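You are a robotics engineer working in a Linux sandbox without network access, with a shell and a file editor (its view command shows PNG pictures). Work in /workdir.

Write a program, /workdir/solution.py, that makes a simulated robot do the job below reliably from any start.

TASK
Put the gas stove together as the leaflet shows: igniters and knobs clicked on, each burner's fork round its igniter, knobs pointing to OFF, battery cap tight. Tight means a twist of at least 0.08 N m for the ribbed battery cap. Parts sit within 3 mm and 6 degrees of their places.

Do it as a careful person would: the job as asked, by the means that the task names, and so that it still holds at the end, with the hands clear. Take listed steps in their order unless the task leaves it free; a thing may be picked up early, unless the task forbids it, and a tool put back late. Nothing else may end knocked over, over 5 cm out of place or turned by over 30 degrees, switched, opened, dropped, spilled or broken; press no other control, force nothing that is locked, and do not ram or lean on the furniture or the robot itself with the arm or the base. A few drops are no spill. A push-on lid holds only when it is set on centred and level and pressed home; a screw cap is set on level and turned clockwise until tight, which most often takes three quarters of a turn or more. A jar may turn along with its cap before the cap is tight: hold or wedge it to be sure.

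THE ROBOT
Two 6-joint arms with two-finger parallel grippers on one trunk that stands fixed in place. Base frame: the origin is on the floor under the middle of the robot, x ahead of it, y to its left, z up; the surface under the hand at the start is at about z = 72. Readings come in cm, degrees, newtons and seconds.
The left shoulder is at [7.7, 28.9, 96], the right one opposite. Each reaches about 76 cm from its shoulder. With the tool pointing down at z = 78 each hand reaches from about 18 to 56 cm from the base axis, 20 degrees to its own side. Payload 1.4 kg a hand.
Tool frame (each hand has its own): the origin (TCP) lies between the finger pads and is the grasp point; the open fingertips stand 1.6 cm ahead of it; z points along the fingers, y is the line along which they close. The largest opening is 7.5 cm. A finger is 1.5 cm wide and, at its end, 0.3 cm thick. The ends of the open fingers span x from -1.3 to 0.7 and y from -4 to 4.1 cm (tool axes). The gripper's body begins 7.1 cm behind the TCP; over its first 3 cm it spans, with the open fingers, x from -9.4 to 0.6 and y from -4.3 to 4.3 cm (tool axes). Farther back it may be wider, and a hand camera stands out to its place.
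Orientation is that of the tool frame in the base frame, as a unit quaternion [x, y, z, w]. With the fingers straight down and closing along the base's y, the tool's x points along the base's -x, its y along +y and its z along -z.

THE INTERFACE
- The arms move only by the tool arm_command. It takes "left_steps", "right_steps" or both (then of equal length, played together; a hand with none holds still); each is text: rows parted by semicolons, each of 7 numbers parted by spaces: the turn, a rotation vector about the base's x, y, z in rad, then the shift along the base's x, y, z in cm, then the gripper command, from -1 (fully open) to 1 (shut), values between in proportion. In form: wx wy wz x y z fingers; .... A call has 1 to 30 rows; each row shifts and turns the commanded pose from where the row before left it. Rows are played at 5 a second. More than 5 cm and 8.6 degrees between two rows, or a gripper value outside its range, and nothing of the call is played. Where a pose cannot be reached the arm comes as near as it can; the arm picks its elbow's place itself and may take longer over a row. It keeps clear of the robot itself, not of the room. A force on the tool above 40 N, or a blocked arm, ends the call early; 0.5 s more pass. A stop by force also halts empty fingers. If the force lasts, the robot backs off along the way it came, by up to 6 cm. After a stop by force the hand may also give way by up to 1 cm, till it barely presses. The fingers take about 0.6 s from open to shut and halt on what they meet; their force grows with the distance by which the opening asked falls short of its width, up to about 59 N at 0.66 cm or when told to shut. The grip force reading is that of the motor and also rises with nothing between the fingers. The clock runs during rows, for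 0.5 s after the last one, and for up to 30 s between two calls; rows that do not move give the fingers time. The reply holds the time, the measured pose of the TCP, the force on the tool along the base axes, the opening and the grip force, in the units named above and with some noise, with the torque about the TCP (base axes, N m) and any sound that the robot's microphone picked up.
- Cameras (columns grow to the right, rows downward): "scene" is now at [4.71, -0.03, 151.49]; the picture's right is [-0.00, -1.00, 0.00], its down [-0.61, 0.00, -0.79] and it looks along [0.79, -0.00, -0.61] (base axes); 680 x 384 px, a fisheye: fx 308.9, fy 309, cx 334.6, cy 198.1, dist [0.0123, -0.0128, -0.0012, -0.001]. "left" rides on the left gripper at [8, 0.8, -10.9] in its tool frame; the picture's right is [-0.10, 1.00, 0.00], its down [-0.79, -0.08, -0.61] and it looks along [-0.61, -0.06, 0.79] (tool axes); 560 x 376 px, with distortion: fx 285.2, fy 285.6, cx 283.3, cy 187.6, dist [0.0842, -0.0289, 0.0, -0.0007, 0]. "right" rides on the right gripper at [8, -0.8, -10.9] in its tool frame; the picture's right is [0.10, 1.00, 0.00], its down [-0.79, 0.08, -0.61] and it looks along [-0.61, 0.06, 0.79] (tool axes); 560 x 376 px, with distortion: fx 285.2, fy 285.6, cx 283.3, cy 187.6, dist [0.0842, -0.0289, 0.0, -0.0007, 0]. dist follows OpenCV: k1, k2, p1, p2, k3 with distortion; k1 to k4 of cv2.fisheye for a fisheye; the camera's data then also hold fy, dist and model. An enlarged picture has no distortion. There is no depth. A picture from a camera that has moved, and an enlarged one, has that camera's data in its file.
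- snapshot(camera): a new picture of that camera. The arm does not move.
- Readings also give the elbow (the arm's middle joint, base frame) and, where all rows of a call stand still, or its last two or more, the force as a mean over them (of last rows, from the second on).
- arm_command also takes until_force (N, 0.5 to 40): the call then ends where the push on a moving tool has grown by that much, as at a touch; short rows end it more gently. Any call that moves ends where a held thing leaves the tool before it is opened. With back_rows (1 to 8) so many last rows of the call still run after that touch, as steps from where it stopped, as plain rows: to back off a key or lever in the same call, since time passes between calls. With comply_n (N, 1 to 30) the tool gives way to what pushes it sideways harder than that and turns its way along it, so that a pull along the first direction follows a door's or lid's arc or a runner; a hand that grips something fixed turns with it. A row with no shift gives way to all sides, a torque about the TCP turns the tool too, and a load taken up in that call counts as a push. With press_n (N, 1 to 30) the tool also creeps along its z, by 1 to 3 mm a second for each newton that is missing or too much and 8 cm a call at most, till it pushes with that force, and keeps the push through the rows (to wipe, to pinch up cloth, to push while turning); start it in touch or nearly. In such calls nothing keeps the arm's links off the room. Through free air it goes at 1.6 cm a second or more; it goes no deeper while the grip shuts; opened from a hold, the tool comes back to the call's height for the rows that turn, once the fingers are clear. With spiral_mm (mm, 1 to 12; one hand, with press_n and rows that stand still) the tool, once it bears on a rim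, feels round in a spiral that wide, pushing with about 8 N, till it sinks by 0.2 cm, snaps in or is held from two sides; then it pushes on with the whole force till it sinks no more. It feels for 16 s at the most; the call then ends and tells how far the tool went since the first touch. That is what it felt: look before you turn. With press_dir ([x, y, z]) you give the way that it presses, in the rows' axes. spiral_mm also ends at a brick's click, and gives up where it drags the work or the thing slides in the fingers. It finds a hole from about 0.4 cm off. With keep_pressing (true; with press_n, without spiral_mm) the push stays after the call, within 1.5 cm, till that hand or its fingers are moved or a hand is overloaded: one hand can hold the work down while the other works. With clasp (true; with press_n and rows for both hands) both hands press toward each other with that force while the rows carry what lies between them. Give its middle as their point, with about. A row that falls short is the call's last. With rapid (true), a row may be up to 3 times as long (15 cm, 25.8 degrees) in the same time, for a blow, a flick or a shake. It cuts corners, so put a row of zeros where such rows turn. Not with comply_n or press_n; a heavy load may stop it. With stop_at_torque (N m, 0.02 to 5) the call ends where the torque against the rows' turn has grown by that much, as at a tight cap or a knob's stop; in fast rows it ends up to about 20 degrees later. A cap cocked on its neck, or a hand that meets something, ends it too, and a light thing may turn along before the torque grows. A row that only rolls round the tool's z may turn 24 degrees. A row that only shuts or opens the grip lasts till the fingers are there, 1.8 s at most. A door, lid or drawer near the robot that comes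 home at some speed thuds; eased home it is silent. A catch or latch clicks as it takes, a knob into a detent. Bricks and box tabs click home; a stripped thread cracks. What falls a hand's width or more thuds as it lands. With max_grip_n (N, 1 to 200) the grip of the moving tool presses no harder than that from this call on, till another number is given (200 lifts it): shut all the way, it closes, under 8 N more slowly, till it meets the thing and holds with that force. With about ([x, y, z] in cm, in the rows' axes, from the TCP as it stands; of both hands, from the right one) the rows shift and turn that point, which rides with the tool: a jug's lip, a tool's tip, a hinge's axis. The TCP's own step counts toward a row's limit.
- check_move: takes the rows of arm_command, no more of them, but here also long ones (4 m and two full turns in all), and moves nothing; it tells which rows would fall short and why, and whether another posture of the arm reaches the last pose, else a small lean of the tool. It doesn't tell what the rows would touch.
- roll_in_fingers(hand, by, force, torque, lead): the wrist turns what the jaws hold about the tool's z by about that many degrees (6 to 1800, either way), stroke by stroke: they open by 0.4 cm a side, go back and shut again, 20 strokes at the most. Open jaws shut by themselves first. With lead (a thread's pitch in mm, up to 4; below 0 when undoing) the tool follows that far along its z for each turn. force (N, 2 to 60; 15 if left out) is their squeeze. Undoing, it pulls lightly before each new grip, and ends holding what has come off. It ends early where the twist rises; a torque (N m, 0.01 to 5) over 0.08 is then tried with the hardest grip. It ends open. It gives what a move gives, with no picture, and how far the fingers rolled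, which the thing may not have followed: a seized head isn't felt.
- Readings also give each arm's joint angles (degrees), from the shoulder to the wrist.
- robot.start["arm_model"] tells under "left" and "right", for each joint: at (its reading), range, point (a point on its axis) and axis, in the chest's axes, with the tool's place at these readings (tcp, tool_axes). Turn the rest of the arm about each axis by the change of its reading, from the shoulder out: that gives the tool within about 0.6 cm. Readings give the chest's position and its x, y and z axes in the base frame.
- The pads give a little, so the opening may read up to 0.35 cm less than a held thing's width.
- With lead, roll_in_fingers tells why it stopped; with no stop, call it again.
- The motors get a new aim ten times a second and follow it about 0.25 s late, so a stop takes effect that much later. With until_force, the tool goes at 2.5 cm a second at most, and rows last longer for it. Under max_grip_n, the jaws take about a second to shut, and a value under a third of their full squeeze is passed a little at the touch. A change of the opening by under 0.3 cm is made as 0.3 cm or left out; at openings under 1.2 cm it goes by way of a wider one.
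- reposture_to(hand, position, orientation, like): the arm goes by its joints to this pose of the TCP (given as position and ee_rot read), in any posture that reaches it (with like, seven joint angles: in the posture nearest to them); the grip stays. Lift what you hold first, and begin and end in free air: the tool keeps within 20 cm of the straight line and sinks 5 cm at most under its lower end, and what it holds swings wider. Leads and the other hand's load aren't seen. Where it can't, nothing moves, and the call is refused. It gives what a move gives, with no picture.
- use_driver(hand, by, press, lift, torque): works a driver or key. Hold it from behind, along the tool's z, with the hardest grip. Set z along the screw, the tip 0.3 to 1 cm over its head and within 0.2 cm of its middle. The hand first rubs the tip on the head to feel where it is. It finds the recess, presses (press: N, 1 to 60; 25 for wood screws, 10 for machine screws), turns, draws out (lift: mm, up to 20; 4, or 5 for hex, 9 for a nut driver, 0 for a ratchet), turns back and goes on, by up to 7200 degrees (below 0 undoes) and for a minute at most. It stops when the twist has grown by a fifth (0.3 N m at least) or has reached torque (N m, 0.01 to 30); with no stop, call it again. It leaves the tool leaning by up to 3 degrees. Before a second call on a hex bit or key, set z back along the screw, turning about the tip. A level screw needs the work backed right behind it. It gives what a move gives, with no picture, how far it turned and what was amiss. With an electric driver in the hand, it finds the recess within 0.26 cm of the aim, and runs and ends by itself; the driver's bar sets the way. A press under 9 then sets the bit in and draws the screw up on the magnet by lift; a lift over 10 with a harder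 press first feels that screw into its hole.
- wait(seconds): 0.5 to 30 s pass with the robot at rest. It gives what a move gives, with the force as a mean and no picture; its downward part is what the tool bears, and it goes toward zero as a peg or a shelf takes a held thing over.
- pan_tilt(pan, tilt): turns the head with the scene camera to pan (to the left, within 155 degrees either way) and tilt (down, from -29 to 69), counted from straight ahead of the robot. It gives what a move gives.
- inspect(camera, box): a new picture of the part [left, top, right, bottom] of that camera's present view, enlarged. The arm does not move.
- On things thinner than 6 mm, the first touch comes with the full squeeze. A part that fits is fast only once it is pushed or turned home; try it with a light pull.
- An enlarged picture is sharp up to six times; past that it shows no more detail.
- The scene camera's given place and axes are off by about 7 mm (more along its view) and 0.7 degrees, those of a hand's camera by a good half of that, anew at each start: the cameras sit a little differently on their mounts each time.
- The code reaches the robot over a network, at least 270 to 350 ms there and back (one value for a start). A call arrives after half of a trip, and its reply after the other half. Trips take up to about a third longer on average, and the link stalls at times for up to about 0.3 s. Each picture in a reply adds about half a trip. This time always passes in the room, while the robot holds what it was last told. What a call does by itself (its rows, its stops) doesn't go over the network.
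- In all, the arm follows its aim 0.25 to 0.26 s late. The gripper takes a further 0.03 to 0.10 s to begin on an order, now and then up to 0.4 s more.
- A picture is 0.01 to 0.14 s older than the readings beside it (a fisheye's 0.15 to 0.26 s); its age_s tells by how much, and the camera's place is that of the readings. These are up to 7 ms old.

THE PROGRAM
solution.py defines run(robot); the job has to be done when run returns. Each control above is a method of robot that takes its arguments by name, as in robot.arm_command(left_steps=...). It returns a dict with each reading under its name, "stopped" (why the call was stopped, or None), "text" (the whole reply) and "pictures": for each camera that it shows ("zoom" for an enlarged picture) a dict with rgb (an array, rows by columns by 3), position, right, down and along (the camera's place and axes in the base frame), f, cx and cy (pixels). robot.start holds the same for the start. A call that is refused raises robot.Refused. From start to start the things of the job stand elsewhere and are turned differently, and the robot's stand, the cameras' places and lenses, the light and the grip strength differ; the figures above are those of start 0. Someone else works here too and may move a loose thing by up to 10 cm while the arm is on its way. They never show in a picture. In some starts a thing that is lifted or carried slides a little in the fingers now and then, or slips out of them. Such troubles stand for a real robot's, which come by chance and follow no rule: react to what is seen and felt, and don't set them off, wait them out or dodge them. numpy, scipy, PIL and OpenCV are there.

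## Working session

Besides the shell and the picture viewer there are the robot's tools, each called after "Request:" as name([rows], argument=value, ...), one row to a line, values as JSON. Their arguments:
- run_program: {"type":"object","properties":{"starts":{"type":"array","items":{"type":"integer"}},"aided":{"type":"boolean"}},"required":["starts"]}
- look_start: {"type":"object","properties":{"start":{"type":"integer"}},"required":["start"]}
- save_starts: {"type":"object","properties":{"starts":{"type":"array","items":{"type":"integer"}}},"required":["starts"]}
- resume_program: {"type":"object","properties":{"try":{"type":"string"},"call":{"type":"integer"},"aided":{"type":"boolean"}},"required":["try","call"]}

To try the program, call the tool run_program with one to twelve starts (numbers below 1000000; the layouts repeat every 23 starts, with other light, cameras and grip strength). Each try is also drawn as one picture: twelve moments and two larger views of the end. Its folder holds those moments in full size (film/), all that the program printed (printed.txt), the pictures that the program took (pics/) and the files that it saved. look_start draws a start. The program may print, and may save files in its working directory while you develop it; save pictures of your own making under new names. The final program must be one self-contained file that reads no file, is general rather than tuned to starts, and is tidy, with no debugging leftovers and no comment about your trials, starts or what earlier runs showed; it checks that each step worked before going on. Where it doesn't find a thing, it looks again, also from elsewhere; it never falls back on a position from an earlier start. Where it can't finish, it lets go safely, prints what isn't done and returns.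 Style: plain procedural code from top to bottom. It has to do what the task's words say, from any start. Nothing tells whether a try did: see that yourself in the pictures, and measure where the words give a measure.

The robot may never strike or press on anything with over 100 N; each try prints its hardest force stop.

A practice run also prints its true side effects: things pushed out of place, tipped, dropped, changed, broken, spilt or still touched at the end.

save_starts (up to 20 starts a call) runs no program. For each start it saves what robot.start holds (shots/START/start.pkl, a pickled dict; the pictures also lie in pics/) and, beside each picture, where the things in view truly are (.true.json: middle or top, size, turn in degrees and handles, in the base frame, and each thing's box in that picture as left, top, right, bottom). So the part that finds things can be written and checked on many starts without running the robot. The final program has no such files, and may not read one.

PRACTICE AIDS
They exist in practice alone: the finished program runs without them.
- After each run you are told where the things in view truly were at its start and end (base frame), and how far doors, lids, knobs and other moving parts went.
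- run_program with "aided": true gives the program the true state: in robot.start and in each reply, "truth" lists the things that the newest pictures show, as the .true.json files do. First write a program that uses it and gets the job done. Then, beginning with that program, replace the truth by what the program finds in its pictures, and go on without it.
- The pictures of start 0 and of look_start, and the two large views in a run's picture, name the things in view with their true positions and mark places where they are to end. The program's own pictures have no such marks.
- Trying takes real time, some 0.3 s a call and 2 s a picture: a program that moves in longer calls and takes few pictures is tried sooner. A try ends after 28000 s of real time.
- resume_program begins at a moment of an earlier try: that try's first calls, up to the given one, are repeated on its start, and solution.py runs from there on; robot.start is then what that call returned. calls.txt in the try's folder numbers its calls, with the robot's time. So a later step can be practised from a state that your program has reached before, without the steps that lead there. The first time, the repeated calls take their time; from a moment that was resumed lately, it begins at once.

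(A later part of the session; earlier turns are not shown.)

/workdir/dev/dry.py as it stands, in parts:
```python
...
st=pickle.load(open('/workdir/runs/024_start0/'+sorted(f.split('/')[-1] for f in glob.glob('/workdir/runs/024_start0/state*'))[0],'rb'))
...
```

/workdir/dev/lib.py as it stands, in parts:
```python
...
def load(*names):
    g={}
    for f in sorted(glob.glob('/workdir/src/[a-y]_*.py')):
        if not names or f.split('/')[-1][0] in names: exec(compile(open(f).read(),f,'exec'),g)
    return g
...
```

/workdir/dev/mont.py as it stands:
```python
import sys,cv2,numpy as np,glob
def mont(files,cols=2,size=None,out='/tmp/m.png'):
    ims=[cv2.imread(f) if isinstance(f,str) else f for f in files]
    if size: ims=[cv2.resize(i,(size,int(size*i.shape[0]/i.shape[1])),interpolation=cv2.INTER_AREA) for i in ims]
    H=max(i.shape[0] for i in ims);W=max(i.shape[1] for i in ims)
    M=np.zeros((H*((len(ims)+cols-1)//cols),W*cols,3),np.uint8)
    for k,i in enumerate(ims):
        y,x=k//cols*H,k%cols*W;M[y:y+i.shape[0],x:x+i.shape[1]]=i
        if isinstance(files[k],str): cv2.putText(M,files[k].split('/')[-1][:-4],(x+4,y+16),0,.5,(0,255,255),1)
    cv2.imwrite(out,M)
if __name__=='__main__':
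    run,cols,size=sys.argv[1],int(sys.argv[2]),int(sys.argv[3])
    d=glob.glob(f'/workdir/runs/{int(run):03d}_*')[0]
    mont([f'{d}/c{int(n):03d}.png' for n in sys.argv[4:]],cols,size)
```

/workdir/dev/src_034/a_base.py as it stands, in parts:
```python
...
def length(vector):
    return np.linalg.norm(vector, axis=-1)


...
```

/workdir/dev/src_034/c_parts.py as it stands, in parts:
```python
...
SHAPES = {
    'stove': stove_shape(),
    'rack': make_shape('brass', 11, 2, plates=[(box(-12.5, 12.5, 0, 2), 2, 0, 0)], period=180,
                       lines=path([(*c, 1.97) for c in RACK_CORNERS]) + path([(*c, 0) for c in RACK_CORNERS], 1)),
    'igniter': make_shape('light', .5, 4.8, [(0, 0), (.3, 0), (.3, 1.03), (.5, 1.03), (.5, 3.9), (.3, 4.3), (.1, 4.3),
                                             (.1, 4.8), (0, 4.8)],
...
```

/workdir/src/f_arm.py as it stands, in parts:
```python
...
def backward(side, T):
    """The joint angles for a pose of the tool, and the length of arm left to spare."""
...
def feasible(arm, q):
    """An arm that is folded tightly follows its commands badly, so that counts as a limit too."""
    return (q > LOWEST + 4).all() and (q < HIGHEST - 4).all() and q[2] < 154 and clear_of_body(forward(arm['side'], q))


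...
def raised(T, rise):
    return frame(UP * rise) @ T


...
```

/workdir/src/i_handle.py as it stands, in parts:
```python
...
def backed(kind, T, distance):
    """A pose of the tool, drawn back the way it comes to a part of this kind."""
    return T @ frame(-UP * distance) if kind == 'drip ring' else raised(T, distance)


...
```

```bash
cd /workdir; cat src/i_handle.py; cat dev/build.py dev/dry.py dev/mklay.py
```

```text
# ---------------------------------------------------------------- measuring parts

def picture_of(arm, kind, T, margin):
    r, h = SHAPES[kind]['radius'], SHAPES[kind]['height']
    corners = apply(T, [(x, y, z) for x, y in ((r, 0), (-r, 0), (0, r), (0, -r)) for z in (0, h)])
    return hand_picture(arm, corners if r < 4 else None, margin)


def look_at_thing(job, arm, thing, doubt, least=.45):
    """Measure where a loose thing stands. Tells whether the hand's camera confirms at least that share of it."""
    kind = thing['kind']
    picture = picture_of(arm, kind, thing['pose'], 18 + 25 * np.sqrt(doubt[3, 3] + doubt[4, 4]))
    rack = [(SHAPES['rack'], other['pose']) for other in job['things'] if other['kind'] == 'rack']
    if doubt[2, 2] > 25:
        T, share, doubt = fit_thing(picture, kind, thing['pose'], doubt, rack)
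    else:
        T, share, doubt = fit_pose(picture, SHAPES[kind], thing['pose'], doubt, rack)
    note('thing', kind, share, twist_of(T @ inverse(thing['pose']), T[:3, 3]), T[2, 3] - TABLE)  # dev
    keep('thing', picture, [(kind, T)])  # dev
    if share > least:
        thing.update(pose=T, doubt=doubt)
    return share > least


def held_pose(arm):
    return tool_pose(arm) @ arm['held']['in_hand']


def look_at_held(arm):
    """Measure how a part sits in the fingers: about as it was gripped, unless it has plainly slid between the pads."""
    held = arm['held']
    picture, tool = picture_of(arm, held['kind'], held_pose(arm), 25), tool_pose(arm)
    firm, axes = spread(1.3, 1.3, 1, .18, .18, .05 if held['rests'] else .12), np.kron(np.eye(2), tool[:3, :3])
    expected, T, share = held_pose(arm), None, 0
    for swing, slide in ((0, 0), (6, .3), (18, .4)):
        if share < .8:
            doubt = firm + axes @ spread(swing / 6, swing, swing / 6, slide, 0, slide) @ axes.T
            pose, confirmed, _ = fit_pose(picture, SHAPES[held['kind']], expected, doubt, pivot=apply(tool, PAD))
            note('held', confirmed, twist_of(inverse(tool) @ pose @ inverse(held['in_hand']), PAD))  # dev
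            if confirmed > share + .12 + swing / 200 and length(twist_of(pose @ inverse(expected), apply(tool, PAD))[3:]) < 1.2:
                T, share = pose, confirmed
    keep('held', picture, [(held['kind'], expected), (held['kind'], expected if T is None else T)])  # dev
    if share > .45:
        held['in_hand'] = inverse(tool) @ T
    return share > .45


def look_at_stove(job, arm, extra=()):
    """The stove's pose as this hand's camera has it now, or None if it is not there."""
    picture, tool, held = hand_picture(arm), tool_pose(arm), arm['held']
    others = standing(job) + list(extra) + ([(SHAPES[held['kind']], held_pose(arm))] if held else [])
    T, share, _ = fit_pose(picture, SHAPES['stove'], job['stove'], spread(.4, .4, .7, .3, .3, .2), others, tool[:3, 3])
    note('stove', share, twist_of(T @ inverse(job['stove']), tool[:3, 3]), np.sqrt(np.diag(_)) * 10)  # dev
    keep('stove', picture, [('stove', T)] + ([(held['kind'], held_pose(arm))] if held else []))  # dev
    return T if share > .42 else None


def seat_pose(job, arm, seat):
    stove = look_at_stove(job, arm)
    if stove is None:
        job['stale'] = True
        raise Setback('the stove is not where it was')
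    return stove @ seat


def look_at_seat(job, arm, kind, seat):
    """Whether a part that was let go sits on its seat."""
    stove = look_at_stove(job, arm, [(SHAPES[kind], job['stove'] @ seat)])
    stove = job['stove'] if stove is None else stove
    picture = picture_of(arm, kind, stove @ seat, 25)
    others = [(SHAPES[other], stove @ place) for other, place in job['seated']] + [(SHAPES['stove'], stove)]
    T, share, _ = fit_pose(picture, SHAPES[kind], stove @ seat, spread(2, 2, 3, .08, .08, .4), others)
    miss = twist_of(inverse(stove) @ T @ inverse(seat), seat[:3, 3])
    note('seated', kind, share, miss)  # dev
    note('   truth', true_of(job['stove'] @ seat, kind))  # dev
    keep('seated', picture, [('stove', stove), (kind, T)])  # dev
    return share > .52 and length(miss[3:]) < .4 and length(miss[:2]) < 5


# ---------------------------------------------------------------- taking and putting

def backed(kind, T, distance):
    """A pose of the tool, drawn back the way it comes to a part of this kind."""
    return T @ frame(-UP * distance) if kind == 'drip ring' else raised(T, distance)


def holds(arm, part):
    return abs(arm['width'] - part['width'] + .15) < .45


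def reach_under(arm, T):
    """Slide the open fingers along their length onto a drip ring's flange."""
    for _ in range(3):
        short = (inverse(tool_pose(arm)) @ T)[2, 3]
        note('short', short)  # dev
        if short < .15:
            return
        glide(arm, straight(arm, T @ frame(UP * (.15 if short > 1 else .3))), .4)
        settle(arm, T, PAD, .2, along=T[:3, 2], pulses=4)


def come_down(arm, T, rests=False):
    """Bring the open fingers the last bit of the way, from just above a pose."""
    settle(arm, T, PAD, .15)
    above = lambda: apply(tool_pose(arm), PAD)[2] - apply(T, PAD)[2]
    if rests:
        touch_down(arm, above(), PAD)
    for least in () if rests else (.25, .35, .35):
        if above() > least:
            lower_by_shoulder(arm, above(), PAD, .7)


def come_over(job, plan):
    """Bring the open fingers over the plan's thing. Tells whether it stands as the plan has it."""
    arm, thing, part, G = (plan[key] for key in ('arm', 'thing', 'part', 'grasp'))
    kind, planned, slack = thing['kind'], thing['pose'], 3 if 'doubt' in thing else 1
    make_room(job, arm)
    set_opening(arm, part['width'] + part['play'])
    travel(arm, backed(kind, planned @ G, SHAPES[kind]['height'] - part['tip'] + 2.2))
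    lean, height = (1.2, .3) if kind == 'drip ring' else (.4, .15)
    if not any(look_at_thing(job, arm, thing, spread(lean, lean, yaw if SHAPES[kind]['period'] else .01, shift, shift, height), least)
               for yaw, shift, least in ((7, .7, .45), (20, 1.6, .6))):
        lose(job, thing)
        raise Setback(f'the {kind} is not where it was')
    return (length(thing['pose'][:2, 3] - planned[:2, 3]) < .8 * slack and can_reach(arm, thing['pose'] @ G, 0)
            and abs(wrap(yaw_of(thing['pose']) - yaw_of(planned))) < 4 * slack)


def close_on(job, arm, thing, part, G):
    """Look at a thing from close by, bring the fingers round it and shut them."""
    kind, ring = thing['kind'], thing['kind'] == 'drip ring'
    glide(arm, straight(arm, backed(kind, thing['pose'] @ G, 1.4)), 2) if ring else poise(arm, thing['pose'] @ G, PAD)
    if not any(look_at_thing(job, arm, thing, thing['doubt'] + spread(.2, .2, .01, shift, shift, height))
               for shift, height in ((.08, .15 if ring else .06), (.7, .3))):
        raise Setback(f'the {kind} is not seen well')
    T = thing['pose'] @ G
    if not can_reach(arm, T, 0):
        raise Setback(f'the {kind} stands farther off than it seemed to')
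    reach_under(arm, T) if ring else come_down(arm, T, part['rests'])
    note('down', twist_of(tool_pose(arm) @ inverse(T), T[:3, 3]), arm['force'])  # dev
    if length(apply(tool_pose(arm), PAD) - apply(T, PAD)) > .9:
        raise Setback(f'the fingers do not get round the {kind}')
    squeeze(arm, part['grip'])


def take(job, plan):
    """Grip the plan's thing and lift it. A drip ring that feels thick is held by a corner only, and is taken farther round."""
    arm, thing, part, G = (plan[key] for key in ('arm', 'thing', 'part', 'grasp'))
    kind = thing['kind']
    close_on(job, arm, thing, part, G)
    if kind == 'drip ring' and arm['width'] > .715:
        note('thick', arm['width'])  # dev
        open_to(arm, part['width'] + part['play'])
        glide(arm, straight(arm, backed(kind, tool_pose(arm), 2)), 2)
        fingers, boxes = finger_points(part['width'] + part['play'], True), obstacles(job, thing)
        thing['pose'] = min((thing['pose'] @ upright((0, 0, 0), yaw) for yaw in (11, -11)),
                            key=lambda T: posture_cost(arm, T @ G, fingers, T[2, 3], boxes, 1.5))
        close_on(job, arm, thing, part, G)
    gap = apply(tool_pose(arm), NIBS)[:, 2].min() - thing['pose'][2, 3] - part['tip']
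    in_hand = inverse(tool_pose(arm)) @ raised(thing['pose'], gap * part['rests'])
    note('gripped', arm['width'], twist_of(in_hand @ G, PAD), 'gap', gap)  # dev
    in_hand[1, 3] -= apply(in_hand, apply(G, PAD))[1]
    if not holds(arm, part):
        raise Setback(f'the {kind} is not in the fingers')
    arm['held'] = dict(part, kind=kind, thing=thing, in_hand=in_hand, gripped=in_hand, depth=G[2, 3], clicked=False)
    job['things'] = [other for other in job['things'] if other is not thing]
    job['slots'] = [slot for slot in job['slots'] if slot != thing.get('slot')]
    glide(arm, straight(arm, raised(tool_pose(arm), 3)), 1.5)


def drag(job, plan):
    """Press a finger on the plan's thing and pull it nearer."""
    arm, thing = plan['arm'], plan['thing']
    close_on(job, arm, thing, plan['part'], plan['grasp'])
    start = tool_pose(arm)
    glide(arm, straight(arm, frame(plan['pull']) @ start), .7, -UP * 3, PAD)
    note('dragged', twist_of(tool_pose(arm) @ inverse(start), apply(start, PAD)), arm['force'])  # dev
    thing['pose'] = frame((apply(tool_pose(arm), PAD) - apply(start, PAD)) * (1, 1, 0)) @ thing['pose']
    del thing['doubt']
    glide(arm, straight(arm, raised(tool_pose(arm), 3)), 1.5)
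    look_at_thing(job, arm, dict(thing), spread(.4,.4,20 if thing['kind']=='knob' else .01,1.2,1.2,.2))  # dev


def let_go(arm):
    kind = arm['held']['kind']
    open_to(arm, arm['held']['width'] + min(arm['held']['play'], 1.2))
    if arm['name'] in arm['unsure']:
        renew_aim(arm, (backed(kind, arm['read'], 3) - arm['read'])[:3, 3])
    else:
        glide(arm, straight(arm, backed(kind, tool_pose(arm), 3.5)), 2)


def height_over(arm, goal):
    return held_pose(arm)[2, 3] - goal[2, 3]


def check_hold(job, arm, seat):
    """Look at the held part, and put it back if it has slid too far to be brought level to its seat."""
    held = arm['held']
    seen, slid = look_at_held(arm), length(turn_of(held['in_hand'][:3, :3] @ held['gripped'][:3, :3].T))
    if 'slot' not in held['thing'] and not (seen and slid < 10 and can_reach(arm, job['stove'] @ seat @ inverse(held['in_hand']), .5)):
        set_down(job, arm, held['thing']['pose'])
        raise Setback(f"the {held['kind']} has slid in the fingers")


def set_down(job, arm, end):
    """Stand the held thing on a free place. If it hangs askew, it comes level as it touches."""
    held = arm['held']
    hand = end @ inverse(held['gripped'])
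    hang = end[2, 3] - apply(hand @ held['in_hand'], SHAPES[held['kind']]['points'])[:, 2].min()
    travel(arm, raised(hand, 1 + max(hang, 0)))
    touch_down(arm, tool_pose(arm)[2, 3] - hand[2, 3], held['gripped'][:3, 3])
    T = tool_pose(arm) @ held['gripped']
    job['things'].append(dict(kind=held['kind'], pose=upright((*T[:2, 3], end[2, 3]), yaw_of(T))))
    let_go(arm)


def enter(job, arm, seat, rim, passed):
    """Lower the held part past a rim. Where it lands on the rim, that touch tells how far it is from
    the camera, and the next try is aimed anew. Gives the seat's pose."""
    held, shape = arm['held'], SHAPES[arm['held']['kind']]
    goal = seat_pose(job, arm, seat)
    for nudge in ((0, 0), (0, 0), (.2, 0), (-.2, 0), (0, .15), (0, -.15), (.4, 0), (-.4, 0)):
        aside = frame(turn(UP * heading(arm, goal[:3, 3])) @ (*nudge, 0))
        aim, point = raised(aside @ goal, rim) @ inverse(held['in_hand']), held['in_hand'][:3, 3]
        if height_over(arm, goal) > rim + 1 or lean_of(inverse(goal) @ held_pose(arm)) > 4:
            poise(arm, aim, point)
        if settle(arm, aim, point, held['aim'], min(1, 4 / shape['radius']) if shape['period'] else 99) > .5:
            note('far off')  # dev
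            glide(arm, straight(arm, raised(tool_pose(arm), 1.5)), 1.5)
            continue
        report(arm, goal, 'aimed', True)  # dev
        lower_by_shoulder(arm, height_over(arm, goal) - rim + .75, point, 2.5)
        goal = seat_pose(job, arm, seat)
        if passed < height_over(arm, goal) < rim - .1:
            lower_by_shoulder(arm, .5, point, 2.5)
        report(arm, goal, 'entered', True)  # dev
        if height_over(arm, goal) >= passed:
            ray = apply(tool_pose(arm), point) - apply(tool_pose(arm), arm['mount'][:3, 3])
            farther = np.clip(.85 * (rim - height_over(arm, goal)) / ray[2], -.04, .04)
            held['in_hand'] = frame(tool_pose(arm)[:3, :3].T @ ray * farther) @ held['in_hand']
        elif length((held_pose(arm) - goal)[:2, 3]) < .7:
            return goal
        glide(arm, straight(arm, raised(tool_pose(arm), 2)), 1.5)
        check_hold(job, arm, seat)
    raise Setback(f"the {held['kind']} does not go into its place")


def push_home(arm):
    """Push the held part straight down, briefly and harder each time, until it has clicked."""
    held, q = arm['held'], arm['q']
    for force in range(held['push'], 33, 4):
        if not held['clicked']:
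            push = yielding(arm, q, -UP * force, held['in_hand'][:3, 3])
            try:
                play(arm, [q + push * share for share in (.3, .65, 1, 1, .5, 0)])
            except Setback:
                break
            report(arm, DEV['goal'], f'pushed {force}', True)  # dev
    if not held['clicked']:
        raise Setback(f"the {held['kind']} does not click")


def stroke_poses(job, arm):
    """The poses, by their turn from the present one, through which the hand can turn the held cap clockwise."""
    axis, start, boxes = held_pose(arm)[:3, 3], tool_pose(arm), obstacles(job)
    radial, fingers = wrap(heading(arm, axis) - yaw_of(start) - 180), finger_points(5, False)
    poses = {yaw: twist(np.r_[0, 0, yaw, 0, 0, 0], axis) @ start for yaw in radial + np.arange(80, -81, -8)}
    runs = [{}]
    for yaw, T in poses.items():
        if posture_cost(arm, raised(T, -.8), fingers, TABLE + TOP + 2, boxes, 2.6) < BLOCKED:
            runs[-1][yaw] = T
        else:
            runs.append({})
    return max(runs, key=len)


def screw_home(job, arm):
    """Turn the held cap clockwise, stroke by stroke, until it meets a twist well over the one asked,
    and meets a harder one early in the next stroke."""
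    held, poses, torque = arm['held'], stroke_poses(job, arm), .12
    stroke = [T for yaw, T in poses.items() if yaw < -5]
    for _ in range(40 if len(poses) > 3 else 0):
        start = None
        try:
            if not arm['held']:
                first, *stroke = [raised(T, -.8) for T in poses.values()]
                if arm['name'] in arm['unsure']:
                    renew_aim(arm)
                glide(arm, straight(arm, first), 7)
                come_down(arm, first)
                note('regrip', twist_of(tool_pose(arm) @ inverse(first), apply(first, PAD)))  # dev
                squeeze(arm, held['grip'])
                arm['held'] = held
            if stroke and holds(arm, held):
                start = tool_pose(arm)
                glide(arm, [angles_for(arm, T)[0] for T in stroke], 7, -UP * 2, PAD, stop_at_torque=torque)
                torque = .12
        except Setback as trouble:
            if 'torque' in str(trouble) and start is not None:
                note('turned', wrap(yaw_of(start) - yaw_of(tool_pose(arm))), torque)  # dev
                if torque > .12 and abs(wrap(yaw_of(start) - yaw_of(tool_pose(arm)))) < 40:
                    return
                torque = .18
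        note('stroke', _, len(stroke), torque, 'lag', twist_of(tool_pose(arm) @ inverse(stroke[-1] if stroke else tool_pose(arm)), tool_pose(arm)[:3, 3]), arm['torque'], arm['force'], arm['width'])  # dev
        open_to(arm, 5)
    raise Setback('the battery cap does not get tight')


def put(job, arm, seat):
    """Bring the held part to its seat, fasten it and let go. Tells whether it sits right; one that does not
    and only lies on its seat is gripped again."""
    held, kind = arm['held'], arm['held']['kind']
    travel(arm, raised(job['stove'] @ seat, held['hover']) @ inverse(held['in_hand']))
    check_hold(job, arm, seat)
    for rim, passed in held['rims']:
        goal = enter(job, arm, seat, rim, passed)
    DEV['goal'] = goal  # dev
    drop = height_over(arm, goal) - held['stop']
    if drop > .5:
        glide(arm, straight(arm, raised(tool_pose(arm), -drop)), .7, -UP * 2, held['in_hand'][:3, 3])
        report(arm, goal, 'lowered', True)  # dev
    if held['push']:
        push_home(arm)
    if kind == 'battery cap':
        screw_home(job, arm)
    released = tool_pose(arm)
    let_go(arm)
    if look_at_seat(job, arm, kind, seat):
        return True
    glide(arm, [drawn_in(arm, raised(tool_pose(arm), 5))])
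    seated = look_at_seat(job, arm, kind, seat)
    if seated or held['push'] or kind in ('drip ring', 'battery cap'):
        return seated
    set_opening(arm, held['width'] + held['play'])
    poise(arm, released, PAD)
    come_down(arm, released)
    squeeze(arm, held['grip'])
    arm['held'] = held
    raise Setback(f'the {kind} does not sit right')
"""build.py [--final] [--from RUN CALL] [--level N] [--tail file] [NAME=value ...]"""
import sys,glob,base64,os,re
a=sys.argv[1:];os.chdir('/workdir')
parts=[open(f).read().rstrip('\n')+'\n\n\n' for f in sorted(glob.glob('src/[a-z]_*.py'))]
text=''.join(parts).rstrip('\n')+'\n'
if '--final' in a:
    text=''.join(l for l in text.splitlines(True) if not l.rstrip().endswith('# dev'))
else:
    res=None
    if '--from' in a:
        i=a.index('--from');d=glob.glob('runs/%03d_*'%int(a[i+1])+(a[i+3] if len(a)>i+3 and a[i+3].startswith('start') else ''))[0];res=base64.b64encode(open(d+'/state%04d.pkl'%int(a[i+2]),'rb').read())
    lv=int(a[a.index('--level')+1]) if '--level' in a else 1
    import pickle
    if not os.path.exists('dev/keys.txt'):
        K={}
        for s in range(20):
            d=pickle.load(open(f'shots/{s}/start.pkl','rb'));K[round(d['left_position'][1]+d['right_position'][0],2)]=s
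        open('dev/keys.txt','w').write(repr(K))
    text+='\nKEYS='+open('dev/keys.txt').read()
    text+='\n\nLEVEL=%d\nRESUME=%r\nUNTIL=99\n'%(lv,res)+''.join(x+'\n' for x in a if re.match(r'^[A-Z_]+=',x))+open('dev/harness.py').read()
    if '--tail' in a: text+='\n'+open('dev/'+a[a.index('--tail')+1]).read()
import dis,builtins,types
def codes(c):
    yield c
    for k in c.co_consts:
        if isinstance(k,types.CodeType): yield from codes(k)
C=compile(text,'solution.py','exec');defined={i.argval for i in dis.get_instructions(C) if i.opname in('STORE_NAME','STORE_GLOBAL')}|set(dir(builtins))
used={i.argval for c in codes(C) for i in dis.get_instructions(c) if i.opname in('LOAD_GLOBAL','LOAD_NAME')}-{'__name__'}
assert not used-defined,used-defined
if '--final' in a: print('unused',defined-used-set(dir(builtins)))
open('solution.py','w').write(text);print('built',len(text.splitlines()),'lines')
from lib import *
g=load();exec(open('/workdir/src/z_run.py').read(),g);globals().update({k:v for k,v in g.items() if not k.startswith('__')})
g['note']=lambda *a,level=0:0
L=pickle.load(open('layouts.pkl','rb'))
st=pickle.load(open('/workdir/runs/024_start0/'+sorted(f.split('/')[-1] for f in glob.glob('/workdir/runs/024_start0/state*'))[0],'rb'))
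for s in map(int,sys.argv[1].split(',')):
    S,th=L[s];job=dict(stove=S,things=list(th),seated=[],lost=[],arms={n:dict(a,errors=a["errors"]*0,views=6) for n,a in st['arms'].items()});out=[];t=time.time();job['outline']=outline_of(job)
    for n,(kind,side) in enumerate(steps()):
        seat=seat_of(kind,side);goal=S@seat;txt=f'{n}:'
        for at in range(5):
            try: p=next_move(job,kind,goal,at)
            except Setback: txt+='X';break
            if 'pull' in p:
                x=p['thing'];txt+=f"DRAG{p['arm']['name'][0]}{180-lean_of(p['grasp']):.0f}/{p['cost']:.0f}(sp{backward(p['arm']['side'],x['pose']@p['grasp'])[1]:.1f})>"
                job['things']=[y for y in job['things'] if y is not x]+[dict(kind=x['kind'],pose=frame(p['pull'])@x['pose'])];continue
            arm,G,end,x=p['arm'],p['grasp'],S@p['end'],p['thing'];a,b=backward(arm['side'],x['pose']@G),backward(arm['side'],end@G)
            txt+=('' if x['kind']==kind else x['kind'][:3]+' ')+f"{arm['name'][0]}{180-lean_of(G):.0f}/{p['cost']:.0f}"+(f"(sp{a[1]:.1f})" if a[1]<1.2 else '')
            job['things']=[y for y in job['things'] if y is not x]
            if not p['fetch']: break
            txt+='@%.0f,%.0f,%.0f>'%tuple((inverse(S)@end)[:3,3]);job['things'].append(dict(kind=x['kind'],pose=end))
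        job['seated'].append((kind,seat));out.append(txt)
    print(s,round(time.time()-t),'stove %.0f,%.0f'%tuple(S[:2,3]),' '.join(out),flush=True)
from lib import *
import makers
g=load('a','b','c','d','e');globals().update({k:v for k,v in g.items() if not k.startswith('__')})
g['note']=lambda *a,level=0:0
out={}
for s in (0,1,2,3,4,5,6,7,8,10):
    ps,S,L=makers.survey_pics(s);w=read_picture(rawpic(f'011_start{s}',4));m,T=find_stove(w);T2,q,_=fit_pose(ps[1],SHAPES['stove'],T,spread(.8,.8,3,1.2,1.2,1))
    S=upright([*T2[:2,3],72],yaw_of(T2));E=S@inverse(T2)
    for p in ps:p['pose']=E@p['pose']
    th=find_things(ps,ON_TABLE,table_grid(S[:3,3],70,.45))
    for rack in [t['pose'] for t in th if t['kind']=='rack']: th+=[dict(kind=k,pose=rack@frame((x,0,z))) for k,x,z in IN_RACK]
    out[s]=(S,th);pickle.dump(out,open('layouts.pkl','wb'))
```

```bash
cd /workdir; ls runs/034_start11 | head -30; cat dev/harness.py; cat dev/lib.py; cat shots/14/pics/*scene*.true.json | head -60
```

```text
calls.pkl
calls.txt
film
film.png
k0013_1.pkl
k0013_2.pkl
k0013_3.pkl
k0015_4.pkl
k0017_5.pkl
k0019_6.pkl
k0021_7.pkl
k0023_8.pkl
k0025_9.pkl
k0028_10.pkl
k0030_11.pkl
k0032_12.pkl
k0034_13.pkl
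k0036_14.pkl
k0038_15.pkl
k0041_16.pkl
k0043_17.pkl
k0045_18.pkl
k0052_19.pkl
k0053_20.pkl
k0057_21.pkl
k0063_22.pkl
k0064_23.pkl
k0067_24.pkl
k0069_25.pkl
k0071_26.pkl
import pickle, base64, time, sys
DEV = dict(n=0, log=[], level=LEVEL, t0=time.time(), shots=0)
def note(*items, level=1):
    text = ' '.join(np.array2string(np.round(a, 2), separator=',', max_line_width=999, suppress_small=True).replace(' ', '') if isinstance(a, np.ndarray)
                    else '%.2f' % a if isinstance(a, (float, np.floating)) else str(a) for a in items)
    with open('notes.txt', 'a') as f: f.write('%d|%d %s\n' % (level, DEV['n'], text))
    if level <= DEV['level']: print(DEV['n'], text)
def keep(tag, picture, items):
    DEV['shots'] += 1
    with open('k%04d_%d.pkl' % (DEV['n'], DEV['shots']), 'wb') as f:
        pickle.dump(dict({k: v for k, v in picture.items() if k not in ('rgb', 'edges', 'colours', 'hidden')}, tag=tag, items=items, n=picture.get('n', DEV['n']),
                         hidden=cv2.imencode('.png', picture['hidden'])[1], image=cv2.imencode('.png', picture['raw'])[1]), f)
class Proxy:
    def __init__(self, robot): self.robot, self.start = robot, robot.start
    Refused = property(lambda self: self.robot.Refused)
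    def __getattr__(self, name):
        def call(**k):
            r = getattr(self.robot, name)(**k); DEV['n'] += 1; DEV['last'] = r
            with open('calls.pkl', 'ab') as f: pickle.dump((DEV['n'], name, k, {a: b for a, b in r.items() if a != 'pictures'}), f)
            if r.get('truth'): DEV['truth'] = r['truth']
            for line in r['text'].split('\n'):
                if any(w in line.lower() for w in ('sound', 'click', 'thud', 'crack', 'hear')): note('HEARD', line[:150])
            return r
        return call
def checkpoint(job, label):
    state = dict(job, robot=None, arms={n: dict(a, robot=None) for n, a in job['arms'].items()}, n=DEV['n'])
    with open('state%04d.pkl' % DEV['n'], 'wb') as f: pickle.dump(state, f)
    note('== ', label, 't', round(time.time() - DEV['t0']), level=0)
def restore(robot):
    job = pickle.loads(base64.b64decode(RESUME)); job['robot'] = robot; DEV['n'] = job.pop('n')
    for a in job['arms'].values(): a['robot'] = robot
    job.setdefault('stale', False)
    for a in job['arms'].values(): a.setdefault('views', 6)
    return job
def true_of(T, kind):
    things = DEV.get('truth') or []
    things = things['things'] if isinstance(things, dict) else things
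    c = apply(T, UP * SHAPES[kind]['height'] / 2)
    things = [t for t in things if abs(t['size'][2] - SHAPES[kind]['height']) < .3 and abs(min(t['size'][:2]) - 2 * SHAPES[kind]['radius']) < .4]
    if not things: return ''
    t = min(things, key=lambda t: length(np.array(t['centre']) - c))
    return 'TRUE-EST z %.2f tilt %s' % (t['centre'][2] - c[2], t.get('tilt'))
def report(arm, goal, tag, shot=False):
    T = tool_pose(arm) @ arm['held']['in_hand']; x = twist_of(T @ inverse(goal), goal[:3, 3]); R = turn(UP * -heading(arm, goal[:3, 3])); true = ''
    if shot and globals().get('SHOTS') and tag != 'aimed':
        picture = picture_of(arm, arm['held']['kind'], T, 30); keep(tag, picture, [('stove', goal @ inverse(DEV['seat'])), (arm['held']['kind'], tool_pose(arm) @ arm['held']['in_hand'])])
        true = true_of(raised(T, TABLE + DEV['seat'][2, 3] - goal[2, 3]), arm['held']['kind'])
    note('  ', tag, 'off', R @ x[3:], 'turn', R @ x[:3], 'F', arm['force'].round(), 'w', arm['width'], true, level=1)

def wanted_step(job, kind, side):
    robot, number, only = job['robot'], steps().index((kind, side)), globals().get('ONLY')
    if isinstance(only, dict): only = only.get(KEYS.get(round(robot.start['left_position'][1] + robot.start['right_position'][0], 2)))
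    if number < job.get('step', 0) or number > UNTIL or number in globals().get('SKIP', ()) or (only is not None and number not in only): return False
    job['step'] = number; checkpoint(job, f'{number} {kind} {side}')
    return True
if RESUME:
    new_arm = lambda *a: None
    begin = lambda job: None
def reach_of(arm):
    return length(arm['read'][:2, 3] - (6, 30 * arm['side']))
_fit = fit_part
def fit_part(job, kind, side):
    if not _fit(job, kind, side):
        note('== FAILED', kind, side, level=0); stand_down(job)
        if DEV['n'] > 1100: return False
    return True
import glob,pickle,json,sys,time
def load(*names):
    g={}
    for f in sorted(glob.glob('/workdir/src/[a-y]_*.py')):
        if not names or f.split('/')[-1][0] in names: exec(compile(open(f).read(),f,'exec'),g)
    return g
import cv2,numpy as np
from mont import mont
_L={}
def rlog(run):
    if run not in _L:
        d=glob.glob(f'/workdir/runs/{run:03d}_*' if isinstance(run,int) else f'/workdir/runs/{run}')[0];_L[run]=(d,pickle.load(open(d+'/log.pkl','rb')))
    return _L[run]
def rawpic(run,n):
    d,L=rlog(run);c=dict(L[n-1][3]['cam']);c['rgb']=cv2.imread(f'{d}/c{n:03d}.png')[...,::-1].copy();c['state']=L[n-1][3]['state'];c['which']=L[n-1][2]['camera'];return c
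def overlay(g,pic,items,k=2,box=None,gam=.75):
    im=(255*(np.clip(pic['rgb'][...,::-1],0,255)/255.)**gam).astype('uint8').copy();allp=[]
    for it in items:
        P=g['visible_edges'](pic,it[0],it[1],it[2] if len(it)>2 else ())[0];u=g['project'](pic,P);allp.append(u[g['in_view'](pic,u)])
    u=np.vstack(allp) if allp else np.zeros((0,2));x0=y0=0
    if box and len(u):
        c=(u.min(0)+u.max(0))/2;s=int((u.max(0)-u.min(0)).max()*.6+8);x0,y0=int(c[0])-s,int(c[1])-s
        im=cv2.copyMakeBorder(im,900,900,900,900,0)[y0+900:y0+900+2*s,x0+900:x0+900+2*s];k=box/(2*s)
    im=cv2.resize(im,None,fx=k,fy=k,interpolation=cv2.INTER_CUBIC)
    for a in u: cv2.circle(im,tuple(((a-(x0,y0)+.5)*k-.5).round().astype(int).tolist()),1,(255,0,255),-1)
    return im
def dimfit(g,maker,par,free,views,prior={},reaches=(5,4,3,2.5,2.5),sig=.15):
    """views: [pic,T,doubt,others]; joint fit of dims and poses"""
    ap,tw,pr,inv=g['apply'],g['twist'],g['project'],g['inverse'];par0=dict(par);T0=[v[1] for v in views];nf=len(free);x=np.zeros(nf+6*len(views));x[:nf]=[par[k] for k in free]
    ob=g['blocked'];orr=g['raster']
    def alled(sh,eye):
        g['blocked']=lambda s,p,e,sense=1:np.zeros(len(p),bool);r=g['edges'](sh,eye);g['blocked']=ob;return r
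    for reach in reaches:
        pp={**par,**dict(zip(free,x))};sh=maker(**pp);g['raster']=lambda p:None;shs=[maker(**{**pp,f:pp[f]+1e-6}) for f in free];g['raster']=orr;Js=[];rs=[]
        for k,(pic,_,doubt,oth) in enumerate(views):
            piv=ap(T0[k],[0,0,sh['height']/2]);xs=x[nf+6*k:nf+6*k+6];T=tw(xs,piv)@T0[k];eye=ap(inv(T),pic['pose'][:3,3]);P,D=alled(sh,eye)
            V=ap(inv(T),g['visible_edges'](pic,sh,T,oth)[0]);vis=(np.abs(P[:,None]-V[None]).sum(2).min(1)<1e-6)
            uv,nv=g['normals'](pic,ap(T,P),D@T[:3,:3].T);z=np.clip(pic['focus'][0]/600,1,1.6);off,ok=g['find_edges'](pic,uv,nv,reach*z);ok&=vis
            J=np.zeros((ok.sum(),len(x)))
            for j,s in enumerate(shs):
                P2=alled(s,eye)[0]
                if len(P2)==len(P): J[:,j]=((pr(pic,ap(T,P2))-uv)*nv).sum(1)[ok]/1e-6
            for j in range(6): J[:,nf+6*k+j]=((pr(pic,ap(tw(xs+1e-4*np.eye(6)[j],piv)@T0[k],P))-uv)*nv).sum(1)[ok]/1e-4
            Js.append(J/z);rs.append(-off[ok]/z)
        J=np.vstack(Js);r0=np.concatenate(rs);dx=np.zeros(len(x));W=np.zeros((len(x),len(x)));m=np.zeros(len(x))
        for j,f in enumerate(free): m[j],s=prior.get(f,(par0[f],sig));W[j,j]=1/s**2
        for k,v in enumerate(views): W[nf+6*k:nf+6*k+6,nf+6*k:nf+6*k+6]=np.linalg.inv(v[2])
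        for it in range(5):
            r=r0+J@dx;w=1/(1+(r/(reach*.25))**2);A=J.T@(J*w[:,None])+W;dx-=np.linalg.solve(A,J.T@(w*r)+W@(x+dx-m))
        x+=dx
    par.update({f:float(v) for f,v in zip(free,x)});sd=np.sqrt(np.diag(np.linalg.inv(A)));sh=maker(**par)
    for k,v in enumerate(views): v[1]=tw(x[nf+6*k:nf+6*k+6],ap(T0[k],[0,0,sh['height']/2]))@T0[k]
    print('  rms',[round(float(np.median(np.abs(a))*1.48),2) if len(a) else None for a in rs][:14],' '.join('%s=%.3f(%.0f)'%(f,par[f],sd[j]*1000) for j,f in enumerate(free)))
    return x[nf:].reshape(-1,6)
{"time_s": 0.0, "things": [{"name": "cream gas stove", "centre": [60.1, 5.0, 75.9], "size": [43.3, 26.0, 7.9], "yaw": -99.0, "tilt": 0, "foot_top_z": [72.0, 79.9], "box": [291, 53, 443, 162]}, {"name": "brass mixer tube", "centre": [39.6, 13.3, 74.6], "size": [1.8, 1.8, 4.0], "yaw": -102.0, "tilt": 0, "foot_top_z": [72.6, 76.6], "box": [320, 149, 326, 160]}, {"name": "drip ring", "centre": [40.8, 48.3, 72.9], "size": [13.6, 13.6, 1.8], "yaw": -85.0, "tilt": 0, "foot_top_z": [72.0, 73.8], "box": [190, 114, 235, 155]}, {"name": "large burner head", "centre": [57.4, 34.1, 73.4], "size": [5.8, 7.2, 2.8], "yaw": -89.0, "tilt": 0, "foot_top_z": [72.0, 74.8], "box": [262, 86, 277, 105]}, {"name": "large flame ring", "centre": [47.5, 34.0, 72.6], "size": [5.7, 5.7, 1.3], "yaw": -89.0, "tilt": 0, "foot_top_z": [72.0, 73.3], "box": [252, 114, 272, 133]}, {"name": "large burner cap", "centre": [39.6, 33.6, 72.7], "size": [5.9, 5.9, 1.5], "yaw": -96.0, "tilt": 0, "foot_top_z": [72.0, 73.5], "box": [244, 135, 265, 155]}, {"name": "black pan support", "centre": [63.4, 50.4, 74.4], "size": [16.6, 16.6, 4.9], "yaw": -67.0, "tilt": 0, "foot_top_z": [72.0, 76.9], "box": [209, 62, 258, 98]}, {"name": "chrome knob bezel", "centre": [38.7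, 20.5, 72.4], "size": [4.6, 4.6, 0.8], "yaw": -101.0, "tilt": 0, "foot_top_z": [72.0, 72.8], "box": [290, 149, 306, 165]}, {"name": "brass mixer tube", "centre": [35.3, -6.3, 74.6], "size": [1.8, 1.8, 4.0], "yaw": -102.0, "tilt": 0, "foot_top_z": [72.6, 76.6], "box": [389, 178, 397, 189]}, {"name": "drip ring", "centre": [41.0, -41.6, 72.9], "size": [13.6, 13.6, 1.8], "yaw": -90.0, "tilt": 0, "foot_top_z": [72.0, 73.8], "box": [491, 172, 530, 217]}, {"name": "small burner head", "centre": [55.5, -24.9, 73.4], "size": [4.6, 6.0, 2.8], "yaw": -100.0, "tilt": 0, "foot_top_z": [72.0, 74.8]}, {"name": "small flame ring", "centre": [46.8, -26.6, 72.6], "size": [4.5, 4.5, 1.3], "yaw": -120.0, "tilt": 0, "foot_top_z": [72.0, 73.3], "box": [457, 158, 472, 174]}, {"name": "small burner cap", "centre": [36.2, -22.3, 72.7], "size": [4.7, 4.7, 1.5], "yaw": -115.0, "tilt": 0, "foot_top_z": [72.0, 73.5], "box": [441, 187, 458, 205]}, {"name": "black pan support", "centre": [60.1, -39.9, 74.4], "size": [16.6, 16.6, 4.9], "yaw": -93.0, "tilt": 0, "foot_top_z": [72.0, 76.9], "box": [500, 114, 528, 162]}, {"name": "chrome knob bezel", "centre": [35.7, -14.1, 72.4], "size": [4.6, 4.6, 0.8], "yaw": -87.0, "tilt": 0, "foot_top_z": [72.0, 72.8], "box": [412, 185, 428, 201]}, {"name": "green igniter battery", "centre": [37.5, 3.5, 75.1], "size": [1.4, 1.4, 5.0], "yaw": -102.0, "tilt": 0, "foot_top_z": [72.6, 77.6], "box": [355, 162, 361, 173]}]}
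```

```bash
cd /workdir/dev; python - <<'E'
from lib import *
g=load();globals().update({k:v for k,v in g.items() if not k.startswith('__')})
L=pickle.load(open('layouts.pkl','rb'))
for s in (9,11,12,13):
    f=sorted(glob.glob(f'/workdir/runs/034_start{s}/state*'))[0];st=pickle.load(open(f,'rb'))
    L[s]=(st['stove'],st['things']);print(s,f,len(st['things']),st['lost'])
for s in range(14,20):
    T={}
    for f in glob.glob(f'/workdir/shots/{s}/pics/*.true.json'):
        for t in json.load(open(f))['things']: T[(t['name'],tuple(t['centre']))]=t
    print(s,len(T),sorted(k[0] for k in T))
pickle.dump(L,open('layouts.pkl','wb'))
E
python dry.py 11,9 & python dry.py 12,13; wait
```

```text
9 /workdir/runs/034_start9/state0038.pkl 21 []
11 /workdir/runs/034_start11/state0038.pkl 21 []
12 /workdir/runs/034_start12/state0038.pkl 21 []
13 /workdir/runs/034_start13/state0038.pkl 21 []
14 16 ['black pan support', 'black pan support', 'brass mixer tube', 'brass mixer tube', 'chrome knob bezel', 'chrome knob bezel', 'cream gas stove', 'drip ring', 'drip ring', 'green igniter battery', 'large burner cap', 'large burner head', 'large flame ring', 'small burner cap', 'small burner head', 'small flame ring']
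15 16 ['black pan support', 'black pan support', 'brass mixer tube', 'brass mixer tube', 'chrome knob bezel', 'chrome knob bezel', 'cream gas stove', 'drip ring', 'drip ring', 'green igniter battery', 'large burner cap', 'large burner head', 'large flame ring', 'small burner cap', 'small burner head', 'small flame ring']
16 16 ['black pan support', 'black pan support', 'brass mixer tube', 'brass mixer tube', 'chrome knob bezel', 'chrome knob bezel', 'cream gas stove', 'drip ring', 'drip ring', 'green igniter battery', 'large burner cap', 'large burner head', 'large flame ring', 'small burner cap', 'small burner head', 'small flame ring']
17 16 ['black pan support', 'black pan support', 'brass mixer tube', 'brass mixer tube', 'chrome knob bezel', 'chrome knob bezel', 'cream gas stove', 'drip ring', 'drip ring', 'green igniter battery', 'large burner cap', 'large burner head', 'large flame ring', 'small burner cap', 'small burner head', 'small flame ring']
18 16 ['black pan support', 'black pan support', 'brass mixer tube', 'brass mixer tube', 'chrome knob bezel', 'chrome knob bezel', 'cream gas stove', 'drip ring', 'drip ring', 'green igniter battery', 'large burner cap', 'large burner head', 'large flame ring', 'small burner cap', 'small burner head', 'small flame ring']
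19 16 ['black pan support', 'black pan support', 'brass mixer tube', 'brass mixer tube', 'chrome knob bezel', 'chrome knob bezel', 'cream gas stove', 'drip ring', 'drip ring', 'green igniter battery', 'large burner cap', 'large flame ring', 'small burner cap', 'small burner head', 'small flame ring', 'white igniter']
11 11 stove 60,4 0:l20/20 1:r35/35 2:l30/30 3:r40/40 4:l52/35 5:r52/39 6:l30/42 7:r40/53 8:l30/30 9:r40/40 10:l30/32 11:r40/50 12:l5/5 13:r15/15 14:l15/18 15:DRAGl70/199(sp1.6)>l54/102@-16,-9,6>l5/12 16:r48/81@16,-9,6>r15/21 17:r54/67@-5,-10,6>l20/28 18:l25/38 19:r40/71
12 18 stove 63,7 0:l30/30 1:r40/40 2:l40/41 3:r45/54 4:l52/43 5:r52/39 6:l40/80 7:r45/68 8:l40/40 9:r45/48 10:l40/65 11:l51/54 12:l15/15 13:r25/25 14:l20/20 15:l51/77@-16,-10,6>l15/18 16:DRAGr58/71(sp2.1)>r45/84@16,-10,6>r25/42 17:DRAGr62/90(sp2.3)>r51/59@-5,-10,6>l25/40 18:l45/78 19:r40/64
9 16 stove 61,7 0:l25/25 1:r40/40 2:l30/30 3:r45/51 4:l52/37 5:r52/38 6:l30/37 7:r25/41@28,-3,0>r45/73 8:l30/30 9:r48/50 10:l30/40 11:r48/62 12:l10/17 13:r20/20 14:l20/20 15:l45/93@-16,-10,6>l5/12 16:r45/82@16,-10,6>r25/35 17:DRAGr54/82(sp1.6)>r48/66@-5,-10,6>l20/30 18:l30/49 19:r45/79
13 16 stove 63,7 0:l30/30 1:r40/40 2:l40/40 3:r48/59 4:l52/41 5:r52/35 6:l40/73 7:r45/79 8:l40/40 9:r48/59 10:l40/65 11:l54/74 12:l10/10 13:r25/25 14:l20/20 15:l48/62@-16,-10,6>l15/19 16:DRAGr54/72(sp2.3)>r48/92@16,-10,6>r25/41 17:r40/42@-5,-10,6>l25/39 18:l40/70 19:r45/71
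```

```bash
cd /workdir/dev; python - <<'E'
s=open('dry.py').read()
s=s.replace("""            job['things']=[y for y in job['things'] if y is not x]
            if not p['fetch']: break""","""            h=backward(arm['side'],backed(x['kind'],x['pose']@G,SHAPES[x['kind']]['height']-p['part']['tip']+2.2));h2=backward(arm['side'],raised(end@G,p['part']['hover']))
            for nm,hh in (('H',h),('S',h2)):
                if not feasible(arm,hh[0]) or hh[1]<.5: txt+=f'[{nm}!{hh[0].round()} {hh[1]:.1f}]'
            job['things']=[y for y in job['things'] if y is not x]
            if not p['fetch']: break""")
open('dry.py','w').write(s)
E
python dry.py 0,1,2,3,4,9,11 & python dry.py 5,6,7,8,10,12,13; wait
```

```text
0 14 stove 61,6 0:l25/25 1:r40/40 2:l30/32 3:r45/45 4:l52/37 5:r52/37 6:l30/34 7:r45/71 8:l35/35 9:r45/45 10:l35/46 11:l51/70 12:l5/13 13:r20/20 14:l20/20 15:l40/70@-16,-10,6>l10/16 16:r35/55@16,-9,6>r20/31 17:DRAGr66/64(sp2.1)>r54/75@-5,-10,6>l20/34 18:l30/46 19:r45/75
5 15 stove 61,4 0:l25/25 1:r35/35 2:l35/35 3:r40/40 4:l52/37 5:l52/30 6:l35/65 7:r20/54@5,-10,6>r40/69 8:l35/35 9:r40/40 10:l35/44 11:r40/65 12:l10/10 13:r15/15 14:l20/20 15:l54/106@-16,-10,6>l10/15 16:r51/118@16,-10,6>r15/24 17:pan r15/34@40,-12,0>r56/71@-5,-9,6>r30/31 18:l35/61 19:r35/58
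1 15 stove 63,4 0:l30/30 1:r35/39 2:l40/44 3:r45/46 4:l52/40 5:r52/35 6:l40/54 7:r45/72 8:l40/40 9:r45/45 10:l40/65 11:r45/58 12:l15/21 13:r20/20 14:l20/20 15:l30/61@-16,-10,6>l15/20 16:DRAGr54/73(sp2.6)>r45/79@16,-10,6>r20/31 17:r35/39 18:l40/63 19:r40/66
6 15 stove 61,5 0:l30/30 1:r35/35 2:l35/35 3:r40/44 4:l52/41 5:r52/37 6:l10/78(sp0.9)[H![-2. 75. 28. 69. 96. 39.] 0.4]@-16,-10,6>l35/45 7:r40/53 8:l35/37 9:r40/40 10:l35/53 11:r40/45 12:l10/10 13:r20/20 14:l20/20 15:l35/54@-16,-10,6>l10/13 16:r40/89@16,-10,6>r20/30 17:DRAGr62/84(sp2.3)>r51/59@-5,-10,6>l20/32 18:l35/57 19:r35/57
7 10 stove 58,3 0:l20/20 1:r25/25 2:l30/30 3:r30/30 4:l52/37 5:r52/35[H![-54.  39. 130.  17.  38.  -6.] 24.2] 6:l30/42 7:r30/40 8:l30/30 9:r35/35 10:l30/33 11:l48/48 12:l5/5 13:r10/14 14:l15/15 15:l40/61@-16,-9,6>l5/10 16:X 17:r51/57@-5,-10,6>r25/25 18:l40/63 19:r30/41
2 15 stove 57,21 0:l10/10 1:l20/20 2:l20/20 3:l30/30 4:l52/33 5:l52/25 6:l20/28 7:l45/72 8:l20/20 9:l30/30 10:l20/20 11:l30/30 12:l0/0 13:l5/5 14:l0/0 15:l45/90@-16,-10,6>l0/1 16:r30/65@27,-10,0>l30/57 17:DRAGr70/75(sp2.1)>r56/76@-5,-9,6>l0/4 18:l45/73 19:r48/78
8 15 stove 57,8 0:l15/15 1:r30/31 2:l20/20 3:r40/40 4:l52/38 5:r52/36 6:l20/24 7:r40/63 8:l25/25 9:r40/40 10:l25/31 11:l45/45 12:l0/3 13:r15/15 14:l10/10 15:l45/71@-28,1,0>l10/14 16:r35/67@16,-9,6>r15/24 17:DRAGr62/68(sp2.2)>r48/55@-5,-10,6>l10/21 18:l25/44 19:r35/57
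3 13 stove 56,4 0:l15/18 1:r25/25 2:l25/25 3:r30/30 4:l52/39 5:l52/30 6:l25/28 7:r30/42 8:l25/25 9:r30/30 10:l25/25 11:r30/41 12:l0/5 13:r5/5 14:l10/10 15:l48/75@-28,-9,0>l0/8 16:r40/74@16,-9,6>r5/15 17:DRAGr62/76(sp2.1)>r51/59@-5,-9,6>l15/23 18:l25/46 19:r25/43
10 7 stove 42,39 0:l0/1 1:l6/10 2:l0/0 3:l6/18 4:l52/38 5:r52/40 6:l20/31 7:l0/13 8:l0/2 9:l0/0 10:l0/4 11:l12/21 12:l0/0 13:l23/250 14:l0/4 15:l40/73@-16,-10,6>l0/6 16:l20/29 17:l35/57 18:l48/67 19:l10/23
4 13 stove 62,7 0:l25/26 1:r40/40 2:l35/35 3:r45/48 4:l52/41 5:r52/37 6:l40/74 7:r45/76 8:l35/39 9:r45/51 10:l35/45 11:l51/51 12:l10/10 13:r20/20 14:l15/15 15:l45/65@-28,-9,0>l10/14 16:r35/74@16,-10,6>r25/38 17:r58/70@-5,-9,6>l20/32 18:l35/60 19:r40/65
12 21 stove 63,7 0:l30/30 1:r40/40 2:l40/41 3:r45/54 4:l52/43 5:r52/39 6:l40/80 7:r45/68 8:l40/40 9:r45/48 10:l40/65 11:l51/54 12:l15/15 13:r25/25 14:l20/20 15:l51/77@-16,-10,6>l15/18 16:DRAGr58/71(sp2.1)>r45/84@16,-10,6>r25/42 17:DRAGr62/90(sp2.3)>r51/59@-5,-10,6>l25/40 18:l45/78 19:r40/64
9 17 stove 61,7 0:l25/25 1:r40/40 2:l30/30 3:r45/51 4:l52/37 5:r52/38 6:l30/37 7:r25/41@28,-3,0>r45/73 8:l30/30 9:r48/50 10:l30/40 11:r48/62[H![ 12.  22. 154. -44.  90.  -0.] 34.1] 12:l10/17 13:r20/20 14:l20/20 15:l45/93@-16,-10,6>l5/12 16:r45/82@16,-10,6>r25/35 17:DRAGr54/82(sp1.6)>r48/66@-5,-10,6>l20/30 18:l30/49 19:r45/79
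11 13 stove 60,4 0:l20/20 1:r35/35 2:l30/30 3:r40/40 4:l52/35 5:r52/39 6:l30/42 7:r40/53 8:l30/30 9:r40/40 10:l30/32 11:r40/50 12:l5/5 13:r15/15 14:l15/18 15:DRAGl70/199(sp1.6)>l54/102@-16,-9,6>l5/12 16:r48/81@16,-9,6>r15/21 17:r54/67@-5,-10,6>l20/28 18:l25/38 19:r40/71
13 17 stove 63,7 0:l30/30 1:r40/40 2:l40/40 3:r48/59 4:l52/41 5:r52/35 6:l40/73 7:r45/79 8:l40/40 9:r48/59 10:l40/65 11:l54/74 12:l10/10 13:r25/25 14:l20/20 15:l48/62@-16,-10,6>l15/19 16:DRAGr54/72(sp2.3)>r48/92@16,-10,6>r25/41 17:r40/42@-5,-10,6>l25/39 18:l40/70 19:r45/71
```

```bash
cd /workdir/dev; python - <<'E'
from lib import *
g=load();globals().update({k:v for k,v in g.items() if not k.startswith('__')})
L=pickle.load(open('layouts.pkl','rb'))
for s,(S,th) in sorted(L.items()):
    print(s,len(th),[(t['kind'][:3]+t['kind'][-2:],t['pose'][:2,3].round().tolist(),round(float(length(np.abs(t['pose'][:2,3])-(6,30))),1)) for t in th if t['kind'] in('knob','battery cap')])
E
ls /workdir/runs | grep start7; ls /workdir/runs/024_start7/state* | head -3
```

```text
0 21 [('batap', [78.0, -32.0], 72.0), ('knoob', [70.0, 37.0], 64.6), ('knoob', [68.0, -29.0], 62.5)]
1 21 [('batap', [65.0, -25.0], 59.6), ('knoob', [65.0, 33.0], 59.1), ('knoob', [75.0, -23.0], 69.7)]
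2 21 [('batap', [77.0, -18.0], 72.3), ('knoob', [66.0, 47.0], 62.2), ('knoob', [63.0, -13.0], 59.8)]
3 21 [('batap', [77.0, -35.0], 71.5), ('knoob', [72.0, 37.0], 66.4), ('knoob', [69.0, -24.0], 63.2)]
4 21 [('batap', [77.0, -26.0], 70.8), ('knoob', [71.0, 38.0], 65.5), ('knoob', [67.0, -24.0], 61.2)]
5 21 [('knoob', [70.0, -24.0], 64.4), ('batap', [76.0, -36.0], 70.3), ('knoob', [75.0, 28.0], 68.9)]
6 21 [('batap', [77.0, -29.0], 71.3), ('knoob', [69.0, -25.0], 63.2), ('knoob', [68.0, 33.0], 62.4)]
7 20 [('batap', [74.0, -28.0], 68.5), ('knoob', [69.0, 29.0], 62.8)]
8 21 [('batap', [77.0, -32.0], 71.4), ('knoob', [66.0, -21.0], 60.7), ('knoob', [71.0, 37.0], 65.6)]
9 21 [('knoob', [71.0, 35.0], 65.6), ('batap', [76.0, -34.0], 70.5), ('knoob', [70.0, -22.0], 64.6)]
10 21 [('batap', [63.0, 3.0], 62.8), ('knoob', [57.0, 65.0], 62.0), ('knoob', [56.0, 7.0], 55.0)]
11 21 [('batap', [74.0, -32.0], 68.5), ('knoob', [73.0, -25.0], 67.0), ('knoob', [80.0, 30.0], 74.1)]
12 21 [('batap', [77.0, -31.0], 71.3), ('knoob', [74.0, 34.0], 67.6), ('knoob', [76.0, -23.0], 70.6)]
13 21 [('batap', [68.0, -24.0], 62.6), ('knoob', [72.0, 36.0], 66.5), ('knoob', [75.0, -25.0], 69.6)]
011_start7
022_start7
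023_start7
024_start7
/workdir/runs/024_start7/state0038.pkl
/workdir/runs/024_start7/state0099.pkl
/workdir/runs/024_start7/state0126.pkl
```

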